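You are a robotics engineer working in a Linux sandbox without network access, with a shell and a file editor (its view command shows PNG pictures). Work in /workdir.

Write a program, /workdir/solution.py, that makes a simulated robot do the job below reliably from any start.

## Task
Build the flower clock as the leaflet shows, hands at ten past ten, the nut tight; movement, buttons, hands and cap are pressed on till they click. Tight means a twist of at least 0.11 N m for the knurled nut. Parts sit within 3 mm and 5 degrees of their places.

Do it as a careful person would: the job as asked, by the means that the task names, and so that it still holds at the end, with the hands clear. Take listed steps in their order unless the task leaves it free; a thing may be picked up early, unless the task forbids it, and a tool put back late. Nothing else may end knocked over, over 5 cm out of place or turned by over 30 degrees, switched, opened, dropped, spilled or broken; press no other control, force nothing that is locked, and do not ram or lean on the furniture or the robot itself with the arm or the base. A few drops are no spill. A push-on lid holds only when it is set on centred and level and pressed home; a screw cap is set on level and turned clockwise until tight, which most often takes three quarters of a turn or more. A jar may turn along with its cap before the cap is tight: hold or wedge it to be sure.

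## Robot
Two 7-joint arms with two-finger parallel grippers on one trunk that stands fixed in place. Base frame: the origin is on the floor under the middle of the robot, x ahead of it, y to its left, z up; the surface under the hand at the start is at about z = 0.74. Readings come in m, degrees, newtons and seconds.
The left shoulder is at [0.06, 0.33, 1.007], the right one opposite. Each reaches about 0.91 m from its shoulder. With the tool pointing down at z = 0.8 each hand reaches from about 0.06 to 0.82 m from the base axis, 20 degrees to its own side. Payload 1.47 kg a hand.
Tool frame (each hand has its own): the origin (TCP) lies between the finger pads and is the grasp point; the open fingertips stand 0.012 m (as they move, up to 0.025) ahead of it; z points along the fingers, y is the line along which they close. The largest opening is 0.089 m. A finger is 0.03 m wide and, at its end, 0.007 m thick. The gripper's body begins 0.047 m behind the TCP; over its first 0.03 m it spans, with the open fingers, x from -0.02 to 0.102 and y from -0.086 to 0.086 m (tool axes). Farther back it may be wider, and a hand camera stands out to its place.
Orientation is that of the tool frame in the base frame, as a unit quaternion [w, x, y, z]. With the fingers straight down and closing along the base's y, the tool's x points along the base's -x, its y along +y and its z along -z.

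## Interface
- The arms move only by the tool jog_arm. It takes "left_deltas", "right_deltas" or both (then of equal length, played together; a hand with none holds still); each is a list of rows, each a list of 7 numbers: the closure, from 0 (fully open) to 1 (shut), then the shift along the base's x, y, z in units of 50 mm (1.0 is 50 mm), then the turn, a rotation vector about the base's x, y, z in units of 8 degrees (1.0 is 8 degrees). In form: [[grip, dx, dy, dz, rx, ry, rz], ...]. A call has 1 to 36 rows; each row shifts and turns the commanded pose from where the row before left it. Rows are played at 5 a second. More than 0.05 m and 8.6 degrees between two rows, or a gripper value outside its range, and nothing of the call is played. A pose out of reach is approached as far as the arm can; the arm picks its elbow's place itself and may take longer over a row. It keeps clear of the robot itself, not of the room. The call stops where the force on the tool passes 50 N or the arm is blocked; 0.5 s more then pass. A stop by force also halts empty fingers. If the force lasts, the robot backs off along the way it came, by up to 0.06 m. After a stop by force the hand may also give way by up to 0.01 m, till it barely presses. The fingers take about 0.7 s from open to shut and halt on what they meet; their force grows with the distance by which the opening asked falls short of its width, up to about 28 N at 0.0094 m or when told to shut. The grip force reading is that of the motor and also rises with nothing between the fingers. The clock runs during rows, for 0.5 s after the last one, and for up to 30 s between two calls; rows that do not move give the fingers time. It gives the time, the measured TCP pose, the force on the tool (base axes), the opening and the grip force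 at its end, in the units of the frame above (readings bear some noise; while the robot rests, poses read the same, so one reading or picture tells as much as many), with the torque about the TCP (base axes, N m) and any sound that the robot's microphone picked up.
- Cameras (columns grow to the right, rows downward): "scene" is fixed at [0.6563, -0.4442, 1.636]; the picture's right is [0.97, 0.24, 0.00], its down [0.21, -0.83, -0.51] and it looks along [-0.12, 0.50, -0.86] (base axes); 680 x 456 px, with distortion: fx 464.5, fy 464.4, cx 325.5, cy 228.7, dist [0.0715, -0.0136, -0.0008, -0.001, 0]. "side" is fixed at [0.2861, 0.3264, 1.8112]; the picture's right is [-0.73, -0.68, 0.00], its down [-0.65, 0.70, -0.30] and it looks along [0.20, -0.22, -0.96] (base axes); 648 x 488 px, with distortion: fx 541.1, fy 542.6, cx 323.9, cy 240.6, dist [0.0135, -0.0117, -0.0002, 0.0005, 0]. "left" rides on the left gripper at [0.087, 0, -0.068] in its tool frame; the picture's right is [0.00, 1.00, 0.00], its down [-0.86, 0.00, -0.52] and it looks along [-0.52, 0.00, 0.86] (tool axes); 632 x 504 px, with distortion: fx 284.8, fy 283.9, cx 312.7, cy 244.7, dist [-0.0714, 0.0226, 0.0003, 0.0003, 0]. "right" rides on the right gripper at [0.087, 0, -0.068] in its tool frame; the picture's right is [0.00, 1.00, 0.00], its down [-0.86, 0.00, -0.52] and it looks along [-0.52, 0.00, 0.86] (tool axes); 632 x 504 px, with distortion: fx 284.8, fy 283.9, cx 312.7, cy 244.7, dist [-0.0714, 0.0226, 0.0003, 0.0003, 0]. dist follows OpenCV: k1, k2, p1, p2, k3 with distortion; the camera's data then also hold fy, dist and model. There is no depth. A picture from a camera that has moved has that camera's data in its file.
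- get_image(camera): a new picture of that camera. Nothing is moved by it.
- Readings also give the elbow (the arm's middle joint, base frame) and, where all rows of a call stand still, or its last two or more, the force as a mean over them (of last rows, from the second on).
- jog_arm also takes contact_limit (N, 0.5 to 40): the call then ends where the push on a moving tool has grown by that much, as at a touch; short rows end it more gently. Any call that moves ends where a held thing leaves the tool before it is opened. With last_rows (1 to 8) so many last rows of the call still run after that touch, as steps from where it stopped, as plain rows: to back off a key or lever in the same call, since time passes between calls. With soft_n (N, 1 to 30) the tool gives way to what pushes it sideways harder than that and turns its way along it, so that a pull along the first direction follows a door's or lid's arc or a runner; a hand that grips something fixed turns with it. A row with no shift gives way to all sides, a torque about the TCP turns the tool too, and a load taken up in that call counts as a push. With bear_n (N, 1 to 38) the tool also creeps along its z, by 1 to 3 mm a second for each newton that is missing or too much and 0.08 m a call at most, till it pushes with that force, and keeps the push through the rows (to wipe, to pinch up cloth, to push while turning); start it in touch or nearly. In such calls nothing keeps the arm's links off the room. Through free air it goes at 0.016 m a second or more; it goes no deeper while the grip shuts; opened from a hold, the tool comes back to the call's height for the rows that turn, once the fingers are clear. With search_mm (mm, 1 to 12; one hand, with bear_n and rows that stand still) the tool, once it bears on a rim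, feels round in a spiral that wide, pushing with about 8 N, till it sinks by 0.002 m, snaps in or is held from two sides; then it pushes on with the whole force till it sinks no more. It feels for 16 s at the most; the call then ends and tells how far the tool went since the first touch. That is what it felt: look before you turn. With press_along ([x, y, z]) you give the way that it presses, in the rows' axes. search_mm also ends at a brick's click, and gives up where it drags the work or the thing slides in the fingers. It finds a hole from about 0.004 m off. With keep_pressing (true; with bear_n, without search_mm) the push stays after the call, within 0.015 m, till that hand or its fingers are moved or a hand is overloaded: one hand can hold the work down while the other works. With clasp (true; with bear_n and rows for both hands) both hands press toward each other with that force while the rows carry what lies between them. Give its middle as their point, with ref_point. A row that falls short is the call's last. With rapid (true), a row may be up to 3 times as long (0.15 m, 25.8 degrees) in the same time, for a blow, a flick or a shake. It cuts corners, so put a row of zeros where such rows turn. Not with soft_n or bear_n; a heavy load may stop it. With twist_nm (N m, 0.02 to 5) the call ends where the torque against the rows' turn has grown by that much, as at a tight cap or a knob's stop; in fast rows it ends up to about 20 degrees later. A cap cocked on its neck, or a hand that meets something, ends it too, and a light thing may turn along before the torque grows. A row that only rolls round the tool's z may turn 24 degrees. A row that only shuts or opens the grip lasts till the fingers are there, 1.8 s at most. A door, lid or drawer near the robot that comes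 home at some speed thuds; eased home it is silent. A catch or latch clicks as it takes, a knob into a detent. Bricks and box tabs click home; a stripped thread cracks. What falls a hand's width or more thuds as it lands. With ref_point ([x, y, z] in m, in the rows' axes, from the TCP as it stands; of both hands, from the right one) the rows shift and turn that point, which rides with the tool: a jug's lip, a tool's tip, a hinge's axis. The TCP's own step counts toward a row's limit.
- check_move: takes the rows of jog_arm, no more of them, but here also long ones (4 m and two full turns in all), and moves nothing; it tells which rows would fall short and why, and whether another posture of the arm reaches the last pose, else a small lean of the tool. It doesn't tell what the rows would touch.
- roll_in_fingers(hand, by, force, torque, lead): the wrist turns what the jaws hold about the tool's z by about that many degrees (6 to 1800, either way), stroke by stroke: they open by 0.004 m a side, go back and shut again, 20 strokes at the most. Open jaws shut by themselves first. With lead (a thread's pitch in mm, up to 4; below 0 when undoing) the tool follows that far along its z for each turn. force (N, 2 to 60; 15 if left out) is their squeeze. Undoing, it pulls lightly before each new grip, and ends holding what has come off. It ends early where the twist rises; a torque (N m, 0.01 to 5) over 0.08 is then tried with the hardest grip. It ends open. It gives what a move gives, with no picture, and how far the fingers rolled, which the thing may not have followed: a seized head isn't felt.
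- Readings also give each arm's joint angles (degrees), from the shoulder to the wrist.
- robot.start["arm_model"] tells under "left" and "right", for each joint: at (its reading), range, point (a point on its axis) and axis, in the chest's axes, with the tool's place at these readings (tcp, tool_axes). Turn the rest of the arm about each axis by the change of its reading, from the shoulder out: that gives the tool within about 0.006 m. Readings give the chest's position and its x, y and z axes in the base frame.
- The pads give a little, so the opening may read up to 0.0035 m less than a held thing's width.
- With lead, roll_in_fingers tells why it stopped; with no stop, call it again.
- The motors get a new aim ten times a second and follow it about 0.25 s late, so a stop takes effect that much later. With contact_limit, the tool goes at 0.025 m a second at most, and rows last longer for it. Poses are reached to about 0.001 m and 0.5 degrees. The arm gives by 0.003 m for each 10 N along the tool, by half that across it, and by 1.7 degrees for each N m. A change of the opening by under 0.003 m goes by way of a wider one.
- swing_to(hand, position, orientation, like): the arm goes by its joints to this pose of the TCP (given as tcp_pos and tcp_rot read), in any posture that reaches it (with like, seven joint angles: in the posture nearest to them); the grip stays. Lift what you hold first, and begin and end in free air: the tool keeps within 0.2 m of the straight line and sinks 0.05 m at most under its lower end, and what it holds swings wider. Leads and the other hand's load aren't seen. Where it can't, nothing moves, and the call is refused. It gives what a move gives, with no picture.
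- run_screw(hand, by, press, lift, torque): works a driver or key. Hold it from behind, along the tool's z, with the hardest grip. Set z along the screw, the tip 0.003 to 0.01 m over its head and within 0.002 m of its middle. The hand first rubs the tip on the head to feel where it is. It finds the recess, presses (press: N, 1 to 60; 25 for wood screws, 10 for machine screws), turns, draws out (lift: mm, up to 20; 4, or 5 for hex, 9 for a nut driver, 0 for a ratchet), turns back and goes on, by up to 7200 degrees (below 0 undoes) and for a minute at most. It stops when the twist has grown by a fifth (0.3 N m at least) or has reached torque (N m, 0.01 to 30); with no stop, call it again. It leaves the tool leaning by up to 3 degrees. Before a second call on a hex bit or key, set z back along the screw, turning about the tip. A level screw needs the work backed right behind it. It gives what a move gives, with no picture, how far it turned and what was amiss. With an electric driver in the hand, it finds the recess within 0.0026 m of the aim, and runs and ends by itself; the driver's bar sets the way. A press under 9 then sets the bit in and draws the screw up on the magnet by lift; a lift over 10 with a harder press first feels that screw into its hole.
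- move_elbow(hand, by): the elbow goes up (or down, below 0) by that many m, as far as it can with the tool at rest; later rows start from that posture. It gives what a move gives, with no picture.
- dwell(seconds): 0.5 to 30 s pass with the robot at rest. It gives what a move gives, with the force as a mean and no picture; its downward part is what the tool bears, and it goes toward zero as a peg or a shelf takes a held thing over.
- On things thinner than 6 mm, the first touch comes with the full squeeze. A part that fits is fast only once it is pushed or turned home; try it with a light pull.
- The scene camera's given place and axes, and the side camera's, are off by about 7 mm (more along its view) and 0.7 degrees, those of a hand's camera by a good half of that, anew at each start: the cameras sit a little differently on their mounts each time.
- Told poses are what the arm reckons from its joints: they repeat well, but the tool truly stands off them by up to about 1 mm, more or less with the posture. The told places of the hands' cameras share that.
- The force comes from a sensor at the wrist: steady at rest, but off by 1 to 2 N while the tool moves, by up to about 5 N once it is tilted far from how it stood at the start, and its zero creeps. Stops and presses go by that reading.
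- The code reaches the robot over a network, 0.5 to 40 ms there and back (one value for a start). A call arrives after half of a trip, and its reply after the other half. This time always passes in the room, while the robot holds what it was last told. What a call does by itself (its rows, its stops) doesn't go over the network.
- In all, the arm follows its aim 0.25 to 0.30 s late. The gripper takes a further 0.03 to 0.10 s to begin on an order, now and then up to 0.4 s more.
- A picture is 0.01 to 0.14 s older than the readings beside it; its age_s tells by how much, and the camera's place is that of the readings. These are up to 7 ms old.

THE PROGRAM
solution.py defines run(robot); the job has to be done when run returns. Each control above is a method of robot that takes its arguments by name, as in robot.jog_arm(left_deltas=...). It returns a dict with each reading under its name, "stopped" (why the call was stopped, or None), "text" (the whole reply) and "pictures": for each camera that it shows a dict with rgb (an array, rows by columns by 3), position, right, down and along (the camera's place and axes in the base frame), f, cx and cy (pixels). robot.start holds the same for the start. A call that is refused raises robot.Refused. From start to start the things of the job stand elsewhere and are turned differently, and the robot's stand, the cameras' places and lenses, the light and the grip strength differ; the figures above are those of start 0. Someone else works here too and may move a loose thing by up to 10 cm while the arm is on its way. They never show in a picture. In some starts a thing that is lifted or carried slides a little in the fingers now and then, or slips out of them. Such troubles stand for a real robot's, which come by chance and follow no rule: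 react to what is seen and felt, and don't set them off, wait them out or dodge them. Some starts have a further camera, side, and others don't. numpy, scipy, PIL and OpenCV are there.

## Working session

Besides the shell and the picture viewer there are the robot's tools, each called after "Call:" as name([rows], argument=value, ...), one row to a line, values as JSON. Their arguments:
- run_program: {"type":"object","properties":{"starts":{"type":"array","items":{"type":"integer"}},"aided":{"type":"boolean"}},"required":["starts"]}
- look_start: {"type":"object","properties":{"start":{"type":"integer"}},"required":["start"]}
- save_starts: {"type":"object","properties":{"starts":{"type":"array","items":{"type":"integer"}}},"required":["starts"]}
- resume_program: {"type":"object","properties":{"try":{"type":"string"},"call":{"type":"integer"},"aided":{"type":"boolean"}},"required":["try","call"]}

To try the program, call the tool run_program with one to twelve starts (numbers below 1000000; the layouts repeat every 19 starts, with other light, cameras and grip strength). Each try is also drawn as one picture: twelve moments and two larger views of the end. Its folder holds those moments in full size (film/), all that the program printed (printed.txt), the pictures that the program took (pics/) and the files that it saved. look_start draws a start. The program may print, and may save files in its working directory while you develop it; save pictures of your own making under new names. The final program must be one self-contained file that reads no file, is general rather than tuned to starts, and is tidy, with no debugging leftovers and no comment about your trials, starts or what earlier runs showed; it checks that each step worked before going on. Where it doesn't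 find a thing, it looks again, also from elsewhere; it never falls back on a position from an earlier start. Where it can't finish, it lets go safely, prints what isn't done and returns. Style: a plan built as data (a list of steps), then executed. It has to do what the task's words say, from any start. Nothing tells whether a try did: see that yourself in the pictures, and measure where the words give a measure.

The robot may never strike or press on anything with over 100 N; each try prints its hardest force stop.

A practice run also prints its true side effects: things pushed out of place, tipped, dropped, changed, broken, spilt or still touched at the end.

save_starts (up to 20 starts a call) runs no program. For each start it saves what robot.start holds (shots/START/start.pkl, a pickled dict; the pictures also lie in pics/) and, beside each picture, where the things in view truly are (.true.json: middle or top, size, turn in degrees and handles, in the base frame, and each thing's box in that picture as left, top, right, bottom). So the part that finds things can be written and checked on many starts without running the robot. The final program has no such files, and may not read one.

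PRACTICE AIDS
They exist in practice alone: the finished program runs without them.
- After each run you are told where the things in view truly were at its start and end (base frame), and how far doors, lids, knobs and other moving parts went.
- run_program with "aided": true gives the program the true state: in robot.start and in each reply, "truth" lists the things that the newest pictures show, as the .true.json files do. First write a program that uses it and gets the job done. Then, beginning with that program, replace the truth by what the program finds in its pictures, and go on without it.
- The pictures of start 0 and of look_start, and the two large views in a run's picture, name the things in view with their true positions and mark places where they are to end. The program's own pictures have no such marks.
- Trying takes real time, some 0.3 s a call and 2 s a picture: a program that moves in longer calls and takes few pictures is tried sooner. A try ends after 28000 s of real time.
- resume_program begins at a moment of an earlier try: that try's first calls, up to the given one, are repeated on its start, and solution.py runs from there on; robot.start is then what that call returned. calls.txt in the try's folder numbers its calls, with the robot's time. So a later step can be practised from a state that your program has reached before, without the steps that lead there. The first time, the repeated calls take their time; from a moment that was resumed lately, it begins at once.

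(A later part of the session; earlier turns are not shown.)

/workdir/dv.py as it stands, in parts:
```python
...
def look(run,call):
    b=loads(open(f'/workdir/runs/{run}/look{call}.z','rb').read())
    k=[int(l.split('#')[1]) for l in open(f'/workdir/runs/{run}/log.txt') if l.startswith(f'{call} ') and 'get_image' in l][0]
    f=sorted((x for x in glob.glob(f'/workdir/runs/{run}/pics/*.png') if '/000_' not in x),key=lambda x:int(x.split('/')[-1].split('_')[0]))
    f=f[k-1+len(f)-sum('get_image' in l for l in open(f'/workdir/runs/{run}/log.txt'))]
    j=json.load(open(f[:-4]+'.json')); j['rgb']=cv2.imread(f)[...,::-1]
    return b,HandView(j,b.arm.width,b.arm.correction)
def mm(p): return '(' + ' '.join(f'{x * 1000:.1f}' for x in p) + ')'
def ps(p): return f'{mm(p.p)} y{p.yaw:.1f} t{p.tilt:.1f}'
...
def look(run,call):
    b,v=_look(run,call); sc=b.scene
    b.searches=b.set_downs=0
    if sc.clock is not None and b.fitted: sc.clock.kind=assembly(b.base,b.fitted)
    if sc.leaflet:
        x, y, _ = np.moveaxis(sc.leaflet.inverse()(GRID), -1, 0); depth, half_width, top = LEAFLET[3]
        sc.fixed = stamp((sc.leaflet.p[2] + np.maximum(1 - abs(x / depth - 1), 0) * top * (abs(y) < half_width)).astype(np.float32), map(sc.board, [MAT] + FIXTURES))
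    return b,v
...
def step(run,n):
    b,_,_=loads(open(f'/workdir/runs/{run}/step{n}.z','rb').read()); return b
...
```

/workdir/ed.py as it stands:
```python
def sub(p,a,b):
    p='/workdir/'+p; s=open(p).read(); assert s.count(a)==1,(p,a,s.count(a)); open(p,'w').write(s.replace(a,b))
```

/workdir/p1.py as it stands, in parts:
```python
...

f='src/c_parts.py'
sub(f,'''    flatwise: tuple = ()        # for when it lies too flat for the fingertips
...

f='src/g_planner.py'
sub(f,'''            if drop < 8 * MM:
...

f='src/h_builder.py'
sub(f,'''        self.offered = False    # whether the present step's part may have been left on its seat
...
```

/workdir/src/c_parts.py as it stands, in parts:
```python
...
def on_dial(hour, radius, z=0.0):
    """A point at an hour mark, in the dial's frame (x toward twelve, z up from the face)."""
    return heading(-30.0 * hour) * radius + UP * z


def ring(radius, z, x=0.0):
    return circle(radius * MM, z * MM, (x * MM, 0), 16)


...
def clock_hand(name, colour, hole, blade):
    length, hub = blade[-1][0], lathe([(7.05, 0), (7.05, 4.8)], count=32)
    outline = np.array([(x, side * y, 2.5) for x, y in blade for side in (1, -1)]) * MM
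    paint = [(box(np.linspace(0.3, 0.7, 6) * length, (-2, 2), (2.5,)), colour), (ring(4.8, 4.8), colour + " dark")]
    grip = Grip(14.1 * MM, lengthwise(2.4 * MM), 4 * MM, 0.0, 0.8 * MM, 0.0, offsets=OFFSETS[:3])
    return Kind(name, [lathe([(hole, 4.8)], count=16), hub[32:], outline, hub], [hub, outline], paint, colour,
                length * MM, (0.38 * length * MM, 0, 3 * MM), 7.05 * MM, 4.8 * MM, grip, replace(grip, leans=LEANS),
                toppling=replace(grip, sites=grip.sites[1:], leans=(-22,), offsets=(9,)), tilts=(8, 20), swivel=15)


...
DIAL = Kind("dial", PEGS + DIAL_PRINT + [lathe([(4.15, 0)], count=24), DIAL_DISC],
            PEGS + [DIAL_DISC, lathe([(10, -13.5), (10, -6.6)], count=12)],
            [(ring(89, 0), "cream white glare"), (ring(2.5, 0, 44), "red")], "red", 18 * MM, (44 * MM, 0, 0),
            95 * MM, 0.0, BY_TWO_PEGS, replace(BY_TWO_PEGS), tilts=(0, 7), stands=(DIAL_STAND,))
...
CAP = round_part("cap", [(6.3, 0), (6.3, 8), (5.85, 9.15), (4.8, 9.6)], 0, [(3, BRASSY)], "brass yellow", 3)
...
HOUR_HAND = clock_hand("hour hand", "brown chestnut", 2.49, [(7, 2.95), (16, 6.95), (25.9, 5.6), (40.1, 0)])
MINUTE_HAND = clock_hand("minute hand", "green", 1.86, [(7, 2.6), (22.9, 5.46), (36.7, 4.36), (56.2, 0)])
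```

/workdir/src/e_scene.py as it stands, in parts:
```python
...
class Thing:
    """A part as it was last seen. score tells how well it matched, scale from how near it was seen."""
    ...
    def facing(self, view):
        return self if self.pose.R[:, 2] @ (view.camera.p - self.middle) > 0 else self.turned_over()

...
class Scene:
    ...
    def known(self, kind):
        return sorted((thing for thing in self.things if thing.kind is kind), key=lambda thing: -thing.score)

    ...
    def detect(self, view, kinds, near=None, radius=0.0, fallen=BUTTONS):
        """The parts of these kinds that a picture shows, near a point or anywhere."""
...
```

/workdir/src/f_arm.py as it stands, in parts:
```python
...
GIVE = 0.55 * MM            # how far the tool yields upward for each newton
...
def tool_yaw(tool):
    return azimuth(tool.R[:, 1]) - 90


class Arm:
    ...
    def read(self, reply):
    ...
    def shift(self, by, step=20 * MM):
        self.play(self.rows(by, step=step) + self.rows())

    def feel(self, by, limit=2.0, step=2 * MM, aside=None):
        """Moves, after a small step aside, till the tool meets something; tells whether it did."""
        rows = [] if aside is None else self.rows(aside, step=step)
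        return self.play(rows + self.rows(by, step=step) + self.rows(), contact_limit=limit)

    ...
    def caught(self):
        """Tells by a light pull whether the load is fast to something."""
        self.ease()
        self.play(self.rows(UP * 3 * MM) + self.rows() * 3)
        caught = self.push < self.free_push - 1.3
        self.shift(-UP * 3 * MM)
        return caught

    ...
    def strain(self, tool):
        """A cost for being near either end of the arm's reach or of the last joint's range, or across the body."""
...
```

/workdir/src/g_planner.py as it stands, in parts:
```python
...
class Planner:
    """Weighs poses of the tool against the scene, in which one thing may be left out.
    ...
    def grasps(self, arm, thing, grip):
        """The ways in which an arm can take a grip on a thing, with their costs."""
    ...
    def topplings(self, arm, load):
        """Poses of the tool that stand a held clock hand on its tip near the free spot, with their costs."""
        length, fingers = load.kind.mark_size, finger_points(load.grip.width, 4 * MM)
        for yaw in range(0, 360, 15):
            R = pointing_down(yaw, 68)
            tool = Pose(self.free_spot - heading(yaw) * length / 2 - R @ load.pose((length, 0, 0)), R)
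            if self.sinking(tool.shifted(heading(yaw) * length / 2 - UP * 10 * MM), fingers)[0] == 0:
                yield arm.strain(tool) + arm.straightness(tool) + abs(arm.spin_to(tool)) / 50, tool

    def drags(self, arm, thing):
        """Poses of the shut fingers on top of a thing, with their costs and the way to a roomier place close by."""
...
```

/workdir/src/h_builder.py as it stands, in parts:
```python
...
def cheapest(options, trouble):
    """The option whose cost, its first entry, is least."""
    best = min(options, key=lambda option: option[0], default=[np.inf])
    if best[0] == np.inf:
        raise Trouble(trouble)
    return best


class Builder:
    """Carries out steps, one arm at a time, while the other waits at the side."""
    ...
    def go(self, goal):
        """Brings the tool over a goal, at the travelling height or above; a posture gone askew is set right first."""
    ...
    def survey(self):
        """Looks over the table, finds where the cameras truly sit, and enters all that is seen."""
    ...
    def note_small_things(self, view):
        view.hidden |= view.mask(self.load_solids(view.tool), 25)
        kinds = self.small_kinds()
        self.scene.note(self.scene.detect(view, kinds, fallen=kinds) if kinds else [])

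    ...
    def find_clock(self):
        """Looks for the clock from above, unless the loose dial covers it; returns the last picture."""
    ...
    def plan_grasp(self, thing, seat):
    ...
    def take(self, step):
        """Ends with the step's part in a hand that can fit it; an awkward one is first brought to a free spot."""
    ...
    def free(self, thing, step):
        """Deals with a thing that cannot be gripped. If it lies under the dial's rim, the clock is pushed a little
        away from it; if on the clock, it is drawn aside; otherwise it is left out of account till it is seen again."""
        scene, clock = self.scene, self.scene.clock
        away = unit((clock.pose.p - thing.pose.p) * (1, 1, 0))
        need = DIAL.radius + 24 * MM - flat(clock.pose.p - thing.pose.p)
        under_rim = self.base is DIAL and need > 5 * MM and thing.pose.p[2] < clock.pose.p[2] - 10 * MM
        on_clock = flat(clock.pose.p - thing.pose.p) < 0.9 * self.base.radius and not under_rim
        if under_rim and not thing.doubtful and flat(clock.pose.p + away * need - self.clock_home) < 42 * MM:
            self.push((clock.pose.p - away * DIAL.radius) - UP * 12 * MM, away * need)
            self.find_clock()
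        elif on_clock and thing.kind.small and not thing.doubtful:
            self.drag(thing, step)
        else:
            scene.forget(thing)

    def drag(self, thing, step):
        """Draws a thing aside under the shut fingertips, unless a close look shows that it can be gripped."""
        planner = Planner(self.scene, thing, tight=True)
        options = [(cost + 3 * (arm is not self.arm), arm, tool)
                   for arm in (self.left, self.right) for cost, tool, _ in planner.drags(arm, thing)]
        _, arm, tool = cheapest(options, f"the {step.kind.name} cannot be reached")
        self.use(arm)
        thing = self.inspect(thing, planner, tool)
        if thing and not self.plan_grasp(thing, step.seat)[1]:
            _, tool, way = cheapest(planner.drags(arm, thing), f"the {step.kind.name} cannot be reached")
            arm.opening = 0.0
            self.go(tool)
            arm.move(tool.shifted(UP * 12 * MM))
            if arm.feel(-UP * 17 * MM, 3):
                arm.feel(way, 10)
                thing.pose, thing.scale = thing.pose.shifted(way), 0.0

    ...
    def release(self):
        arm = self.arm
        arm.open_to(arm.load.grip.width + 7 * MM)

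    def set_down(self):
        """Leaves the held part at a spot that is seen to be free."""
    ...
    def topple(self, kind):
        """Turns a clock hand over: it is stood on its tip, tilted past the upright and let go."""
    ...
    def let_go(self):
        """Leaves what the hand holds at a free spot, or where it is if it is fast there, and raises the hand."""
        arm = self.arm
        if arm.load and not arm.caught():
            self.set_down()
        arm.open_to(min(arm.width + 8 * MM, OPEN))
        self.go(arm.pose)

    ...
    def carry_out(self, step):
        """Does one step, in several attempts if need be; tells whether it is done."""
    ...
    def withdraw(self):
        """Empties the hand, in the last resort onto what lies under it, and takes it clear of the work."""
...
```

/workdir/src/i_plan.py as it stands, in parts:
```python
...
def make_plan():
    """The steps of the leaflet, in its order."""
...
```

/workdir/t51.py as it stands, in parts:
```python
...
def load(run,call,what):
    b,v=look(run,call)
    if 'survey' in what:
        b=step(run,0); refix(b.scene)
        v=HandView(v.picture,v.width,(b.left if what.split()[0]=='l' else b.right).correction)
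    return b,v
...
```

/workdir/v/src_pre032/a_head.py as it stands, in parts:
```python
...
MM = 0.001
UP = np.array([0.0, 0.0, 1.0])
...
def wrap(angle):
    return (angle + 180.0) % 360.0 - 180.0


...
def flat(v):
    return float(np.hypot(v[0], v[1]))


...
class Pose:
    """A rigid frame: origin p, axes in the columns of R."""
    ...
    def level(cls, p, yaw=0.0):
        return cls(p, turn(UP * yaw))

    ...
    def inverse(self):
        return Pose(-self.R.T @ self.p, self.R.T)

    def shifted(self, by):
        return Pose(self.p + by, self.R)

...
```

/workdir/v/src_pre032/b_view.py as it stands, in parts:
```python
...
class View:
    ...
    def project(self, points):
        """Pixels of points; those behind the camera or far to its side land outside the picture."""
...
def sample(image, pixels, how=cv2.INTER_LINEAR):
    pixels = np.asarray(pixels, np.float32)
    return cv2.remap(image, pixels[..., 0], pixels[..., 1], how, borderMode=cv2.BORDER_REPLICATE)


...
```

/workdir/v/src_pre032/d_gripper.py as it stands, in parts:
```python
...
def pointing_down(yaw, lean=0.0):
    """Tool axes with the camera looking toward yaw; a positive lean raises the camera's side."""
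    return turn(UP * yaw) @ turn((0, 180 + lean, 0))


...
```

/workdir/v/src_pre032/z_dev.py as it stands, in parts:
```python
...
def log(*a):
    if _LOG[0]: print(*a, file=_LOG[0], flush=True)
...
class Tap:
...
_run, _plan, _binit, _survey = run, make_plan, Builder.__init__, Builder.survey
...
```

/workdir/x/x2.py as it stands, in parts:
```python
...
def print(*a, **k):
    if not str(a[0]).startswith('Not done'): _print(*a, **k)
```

```bash
cd /workdir; cat > p2.py <<'E'
from ed import sub
sub('src/c_parts.py','leans=(-22,), offsets=(9,))','leans=(-28,), offsets=(8,))')
sub('src/g_planner.py','pointing_down(yaw, 68)','pointing_down(yaw, 66)')
f='src/h_builder.py'
sub(f,'''        on_clock = flat(clock.pose.p - thing.pose.p) < 0.9 * self.base.radius and not under_rim
''','''        on_dial_face = self.base is DIAL and need > 30 * MM and not under_rim
''')
sub(f,'elif on_clock and thing.kind.small and not thing.doubtful:','elif on_dial_face and not thing.doubtful:')
sub(f,'if on the clock, it is drawn aside','if on the dial, it is drawn aside')
sub(f,'''                arm.feel(way, 10)
''','''                arm.shift(arm.downward * GIVE * 4)
                arm.feel(way, 10)
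''')
E
PYTHONPATH=. python p2.py
cat > x/x4.py <<'E'

# ---- experiment: real flips and wedged parts
_call = Tap.__getattr__
_T0 = time.time()
def _ga(s, name):
    if time.time() - _T0 > 1350: raise KeyboardInterrupt
    return _call(s, name)
Tap.__getattr__ = _ga
def _flip(b, step):
    global shows_hole
    keep, shows_hole = shows_hole, lambda *a: False
    try:
        b.top, b.searches, b.set_downs = -UP, 0, 0
        b.take(step); b.set_down()
    except Trouble as e: print('flip:', e); b.let_go()
    shows_hole = keep; log('   FLIPPED', step.name)
def _wedge(b, step, rng):
    b.top, b.searches, b.set_downs = None, 0, 0
    b.take(step); arm = b.arm; hour = rng.uniform(1, 2.6)
    yaws = [-30 * hour + s * 118 for s in rng.permutation([1, -1])] if step.kind is not CAP else range(0, 360, 30)
    tools = [b.scene.clock.pose * Pose.level(on_dial(hour, 51 * MM, 13.5 * MM), y) * arm.load.pose.inverse() for y in yaws]
    tool = cheapest([(arm.strain(t), t) for t in tools], 'x')[1]
    b.go(tool); arm.feel(tool.p - arm.pose.p, step=4 * MM); b.release(); b.go(arm.pose); log('   WEDGED', step.name)
    b.note_small_things(b.find_clock())
_screw = Builder.regrip
def _exp(robot):
    plan = _plan(); b = Builder(robot, plan); b.survey()
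    rng = np.random.default_rng(int(abs(b.scene.board.p[:2]).sum() * 1e7)); mode = rng.integers(3); print('mode', mode)
    def do(*steps):
        for i in steps:
            r = b.carry_out(plan[i])
            if not r or i in (4, 17, 18, 19): print('step', i, r)
    try:
        do(0, 1, 2)
        if mode == 0:
            do(3); _flip(b, plan[4])
            def regrip(s, target):
                _screw(s, target)
                if s.arm.caught(): print('nut caught on thread'); raise KeyboardInterrupt
            Builder.regrip = regrip
            do(4)
        elif mode == 1:
            do(6, 7, 8)
            try: _wedge(b, plan[17], rng)
            except Trouble as e: print('wedge:', e); b.let_go()
            do(17, 18)
            try: _wedge(b, plan[19], rng)
            except Trouble as e: print('wedge:', e); b.let_go()
            do(19)
        else:
            for i in (17, 18):
                try:
                    b.top, b.searches, b.set_downs = None, 0, 0
                    b.take(plan[i]); b.set_down(); b.topple(plan[i].kind); log('   FLIPPED')
                except Trouble as e: print('topple:', e); b.let_go()
                do(i)
            _flip(b, plan[19]); do(19)
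        b.withdraw()
    except KeyboardInterrupt: print('cut')
_run = _exp
E
cat > t94.py <<'E'
from dv import *
def gs(g): return f'{g.arm.hand} {mm(g.tool.p)} yaw {wrap(tool_yaw(g.tool)):.0f} lean {180 - g.tool.tilt:.0f} in{mm(g.load.pose.p)}'
# toppling
b,v=look('032_start33',742); t=b.scene.known(HOUR_HAND)[0]
for kind in (HOUR_HAND,MINUTE_HAND):
  b.scene.things=[Thing(kind,t.pose)]; t=b.scene.things[0]; pl=Planner(b.scene,t)
  for arm in (b.left,b.right):
    o=list(pl.grasps(arm,t,kind.toppling)); print(kind.name,arm.hand,[(round(c,1),gs(g)) for c,g in o])
    if o:
        oo=sorted(pl.topplings(arm,o[0][1].load),key=lambda x:x[0]); print(len(oo),[(round(c,1),mm(x.p),round(tool_yaw(x)),round((x*o[0][1].load.pose).tilt)) for c,x in oo[:3]])
# drag
b,v=look('032_start12',502); t=b.scene.detect(v,[HOUR_HAND])[0]; print(ps(t.pose),ps(b.scene.clock.pose)); pl=Planner(b.scene,t,True)
t0=time.time(); o=sorted(pl.drags(b.right,t),key=lambda x:x[0]); print(time.time()-t0,[(round(c,1),mm(x.p-t.pose.p),round(tool_yaw(x)),mm(w)) for c,x,w in o[:3]])
t.pose=t.pose.shifted(o[0][2]); b.scene.things=[t]; b.top=None; g=b.plan_grasp(t,make_plan()[17].seat)[1]; print(g and gs(g))
# cap hole
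import re
out=[]
for f in sorted(glob.glob('runs/03[12]_start*/log.txt')):
    run=f.split('/')[1]; s=open(f).read()
    if '=== step 19' not in s: continue
    cs=[int(l.split()[0]) for l in s.split('=== step 19')[1].splitlines() if 'get_image' in l and 'inspect' in l][:2]
    for c in cs:
        b,v=look(run,c); k=b.scene.known(CAP)
        if not k: continue
        d=b.scene.detect(v,[CAP],k[0].middle,0.02,[CAP])
        if d:
            t=d[0].facing(v); m,fa=(sample(v.smooth, v.project(t.pose(ring(r,9.6)))[None]).mean((0,2)) for r in (.6,3))
            out.append(f'{run[1:3]}/{run[9:]} t{d[0].pose.tilt:.0f} r{m.min()/np.percentile(fa,20):.2f}')
print(out)
E
(python t94.py &  timeout 500 python fake.py 3 2>&1 | tail -3; wait)
```

```text
hour hand left [(np.float64(18.4), 'left (404.4 -123.2 776.9) yaw 60 lean 28 in(10.9 0.0 26.4)')]
13 [(np.float64(0.3), '(396.2 -125.7 789.1)', -150, 94), (np.float64(0.4), '(395.0 -122.9 789.1)', -165, 94), (0.5, '(394.7 -120.0 789.1)', -180, 94)]
hour hand right [(np.float64(24.0), 'right (404.4 -123.2 776.9) yaw 60 lean 28 in(10.9 0.0 26.4)')]
13 [(0.3, '(403.1 -131.0 789.1)', -105, 94), (0.6, '(406.0 -131.3 789.1)', -90, 94), (0.9, '(408.9 -131.0 789.1)', -75, 94)]
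minute hand left [(np.float64(18.4), 'left (404.4 -123.2 776.9) yaw 60 lean 28 in(10.9 0.0 26.4)')]
13 [(np.float64(0.2), '(402.2 -122.2 805.2)', -150, 94), (np.float64(0.3), '(401.7 -121.1 805.2)', -165, 94), (0.5, '(401.6 -120.0 805.2)', -180, 94)]
minute hand right [(np.float64(24.0), 'right (404.4 -123.2 776.9) yaw 60 lean 28 in(10.9 0.0 26.4)')]
13 [(0.3, '(404.9 -124.3 805.2)', -105, 94), (0.6, '(406.0 -124.4 805.2)', -90, 94), (0.9, '(407.1 -124.3 805.2)', -75, 94)]
(556.8 -8.3 782.0) y36.8 t0.0 (540.1 46.4 781.9) y-3.4 t0.0
0.10721397399902344 [(3.1, '(3.7 5.6 29.0)', -150, '(-8.0 13.9 0.0)'), (3.4, '(2.1 6.4 29.0)', -135, '(-8.0 13.9 0.0)'), (3.7, '(0.4 6.7 29.0)', -120, '(-8.0 13.9 0.0)')]
right (549.2 5.8 809.7) yaw -143 lean 12 in(-6.3 0.0 27.0)
['31/54 t17 r1.01', '31/54 t0 r1.08', '31/55 t0 r1.13', '31/56 t0 r1.06', '31/57 t0 r1.20', '31/58 t0 r1.14', '31/59 t0 r1.18', '31/60 t0 r1.02', '31/60 t0 r0.99', '31/61 t0 r1.07', '31/62 t0 r1.06', '31/63 t48 r3.26', '31/63 t0 r1.04', '31/64 t0 r1.19', '31/68 t46 r3.51', '32/10 t0 r1.21', '32/13 t0 r1.14', '32/13 t64 r1.35', '32/14 t17 r1.13', '32/14 t0 r1.05', '32/15 t0 r1.11', '32/15 t180 r0.33', '32/27 t47 r3.30', '32/27 t7 r1.04', '32/28 t28 r1.13', '32/28 t0 r1.07', '32/31 t28 r1.12', '32/31 t7 r0.94', '32/8 t0 r1.12', '32/8 t0 r1.16', '32/9 t27 r1.77', '32/9 t0 r0.91']
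Not done: nut, purple button at 12, yellow button at 1, pink button at 2, blue button at 3, purple button at 4, yellow button at 5, pink button at 6, blue button at 7, purple button at 8, yellow button at 9, pink button at 10, blue button at 11, hour hand, minute hand, cap
sim 757s real 87s cpu 88s calls 480 pics 147 0:38 1:42 2:20 3:36 4:584!
fast 1 thread 4.43
```

```bash
cd /workdir; ls; wc -l src/*.py; tail -40 /tmp/fake3/log.txt | cut -c1-200
```

```text
L
__pycache__
audit.py
build.py
dev.py
dims.py
dv.py
e1.py
e2.py
e3.py
e4.py
e5.py
e6.py
e7.py
e8.py
e9.py
ed.py
fake.py
fitdev.py
geo.py
lab.py
mont.py
p1.py
p2.py
pics
runs
shots
solution.py
src
start0
t1.py
t10.py
t11.py
t12.py
t13.py
t14.py
t15.py
t16.py
t17.py
t18.py
t19.py
t2.py
t20.py
t21.py
t22.py
t23.py
t24.py
t25.py
t26.py
t27.py
t28.py
t29.py
t3.py
t30.py
t31.py
t32.py
t33.py
t34.py
t4.py
t40.py
t41.py
t42.py
t43.py
t5.py
t50.py
t51.py
t52.py
t53.py
t54.py
t55.py
t56.py
t57.py
t58.py
t59.py
t6.py
t60.py
t61.py
t62.py
t63.py
t7.py
t70.py
t71.py
t72.py
t73.py
t74.py
t75.py
t8.py
t80.py
t81.py
t82.py
t83.py
t84.py
t85.py
t86.py
t87.py
t88.py
t89.py
t9.py
t90.py
t91.py
t92.py
t93.py
t94.py
v
x
   104 src/a_head.py
   214 src/b_view.py
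   186 src/c_parts.py
    73 src/d_gripper.py
   385 src/e_scene.py
   234 src/f_arm.py
   188 src/g_planner.py
   662 src/h_builder.py
    49 src/i_plan.py
   140 src/z_dev.py
  2235 total
441 701s l find.look_from.go.travel 11r d(289.9 150.1 0.0) a51  -> (780.1 368.7 950.4) F[0, 0, 0.0] Tz0.0 w88.8 g0.2 q0,-4  
442 l take.find.look_from.look get_image #133
443 703s l find.look_from.go.travel 9r d(-290.0 -0.1 -0.0) a35  -> (490.1 368.6 950.3) F[0, 0, 0.0] Tz0.0 w88.8 g0.2 q0,-30  
444 l take.find.look_from.look get_image #134
445 706s l use.park.swing.swing swing_to #134  -> (341.0 469.3 1000.0) F[0, 0, 0.0] Tz0.0 w88.8 g0.2 q0,0  
446 710s r find.look_from.go.travel 16r d(149.2 539.3 -49.6) a99  -> (490.2 68.6 950.4) F[0, 0, 0.0] Tz0 w88.8 g0.2 q0,-30  
447 r take.find.look_from.look get_image #135
448 713s r use.park.swing.swing swing_to #135  -> (341.0 -470.7 1000.0) F[0, 0, 0.0] Tz0 w88.8 g0.2 q0,0  
449 716s l find.look_from.go.travel 10r d(339.0 19.4 -49.6) a42  -> (680.0 488.7 950.4) F[0, 0, 0.0] Tz0.0 w88.8 g0.2 q0,-30  
450 l take.find.look_from.look get_image #136
451 718s l find.look_from.go.travel 7r d(100.0 0.0 0.0) a29  -> (780.0 488.7 950.4) F[0, 0, 0.0] Tz0.0 w88.8 g0.2 q0,-15  
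452 l take.find.look_from.look get_image #137
453 719s l use.park.swing.travel 3r d(-50.0 -0.0 -0.0) a0  -> (730.0 488.7 950.4) F[0, 0, 0.0] Tz0.0 w88.8 g0.2 q0,-16  
454 722s l use.park.swing.swing swing_to #137  -> (341.0 469.3 1000.0) F[0, 0, 0.0] Tz0.0 w88.8 g0.2 q0,0  
455 725s r find.look_from.go.travel 14r d(339.2 389.4 -49.6) a78  -> (680.2 -81.3 950.4) F[0, 0, 0.0] Tz0 w88.8 g0.2 q0,-30  
456 r take.find.look_from.look get_image #138
457 727s r find.look_from.go.travel 10r d(100.0 0.0 0.0) a57  -> (780.2 -81.3 950.4) F[0, 0, 0.0] Tz0 w88.8 g0.2 q0,22  
458 r take.find.look_from.look get_image #139
459 729s r use.park.swing.travel 3r d(-50.0 -0.0 -0.0) a0  -> (730.2 -81.3 950.4) F[0, 0, 0.0] Tz0 w88.8 g0.2 q0,24  
460 732s r use.park.swing.swing swing_to #139  -> (341.0 -470.7 1000.0) F[0, 0, 0.0] Tz0 w88.8 g0.2 q0,0  
461 733s l find.look_from.go.travel 6r d(149.0 19.3 -49.7) a36  -> (490.0 488.6 950.3) F[0, 0, 0.0] Tz0.0 w88.8 g0.2 q0,-30  
462 l take.find.look_from.look get_image #140
463 736s l use.park.swing.swing swing_to #140  -> (341.0 469.3 1000.0) F[0, 0, 0.0] Tz0.0 w88.8 g0.2 q0,0  
464 739s r find.look_from.go.travel 12r d(149.2 389.3 -49.6) a87  -> (490.2 -81.4 950.4) F[0, 0, 0.0] Tz0 w88.8 g0.2 q0,-30  
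465 r take.find.look_from.look get_image #141
466 741s r find.look_from.go.travel 8r d(190.1 -149.9 0.0) a21  -> (680.3 -231.3 950.4) F[0, 0, 0.0] Tz0 w88.8 g0.2 q0,-30  
467 r take.find.look_from.look get_image #142
468 744s r find.look_from.go.travel 9r d(100.0 0.0 0.0) a46  -> (780.3 -231.3 950.4) F[0, 0, 0.0] Tz0 w88.8 g0.2 q0,9  
469 r take.find.look_from.look get_image #143
470 746s r find.look_from.go.travel 9r d(-290.0 -0.1 -0.0) a49  -> (490.3 -231.4 950.4) F[0, 0, 0.0] Tz0 w88.8 g0.2 q0,-30  
471 r take.find.look_from.look get_image #144
472 748s r find.look_from.go.travel 8r d(190.1 -149.9 0.0) a18  -> (680.3 -381.3 950.4) F[0, 0, 0.0] Tz0 w88.8 g0.2 q0,-30  
473 r take.find.look_from.look get_image #145
474 750s r find.look_from.go.travel 8r d(100.0 0.0 0.0) a35  -> (780.3 -381.3 950.4) F[0, 0, 0.0] Tz0 w88.8 g0.2 q0,-5  
475 r take.find.look_from.look get_image #146
476 753s r find.look_from.go.travel 10r d(-290.0 -0.1 -0.0) a34  -> (490.3 -381.4 950.4) F[0, 0, 0.0] Tz0 w88.8 g0.2 q0,-30  
477 r take.find.look_from.look get_image #147
478 753s r withdraw.let_go.open_to 1r d(0.0 0.0 0.0) a0  -> (490.3 -381.4 950.4) F[0, 0, 0.0] Tz0 w88.8 g0.2 q0,-30  
479 754s r withdraw.let_go.go.travel 1r d(0.0 0.0 0.0) a0  -> (490.3 -381.4 950.4) F[0, 0, 0.0] Tz0 w88.8 g0.2 q0,-30  
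480 757s r withdraw.park.swing.swing swing_to #147  -> (341.0 -470.7 1000.0) F[0, 0, 0.0] Tz0 w88.8 g0.2 q0,0  
```

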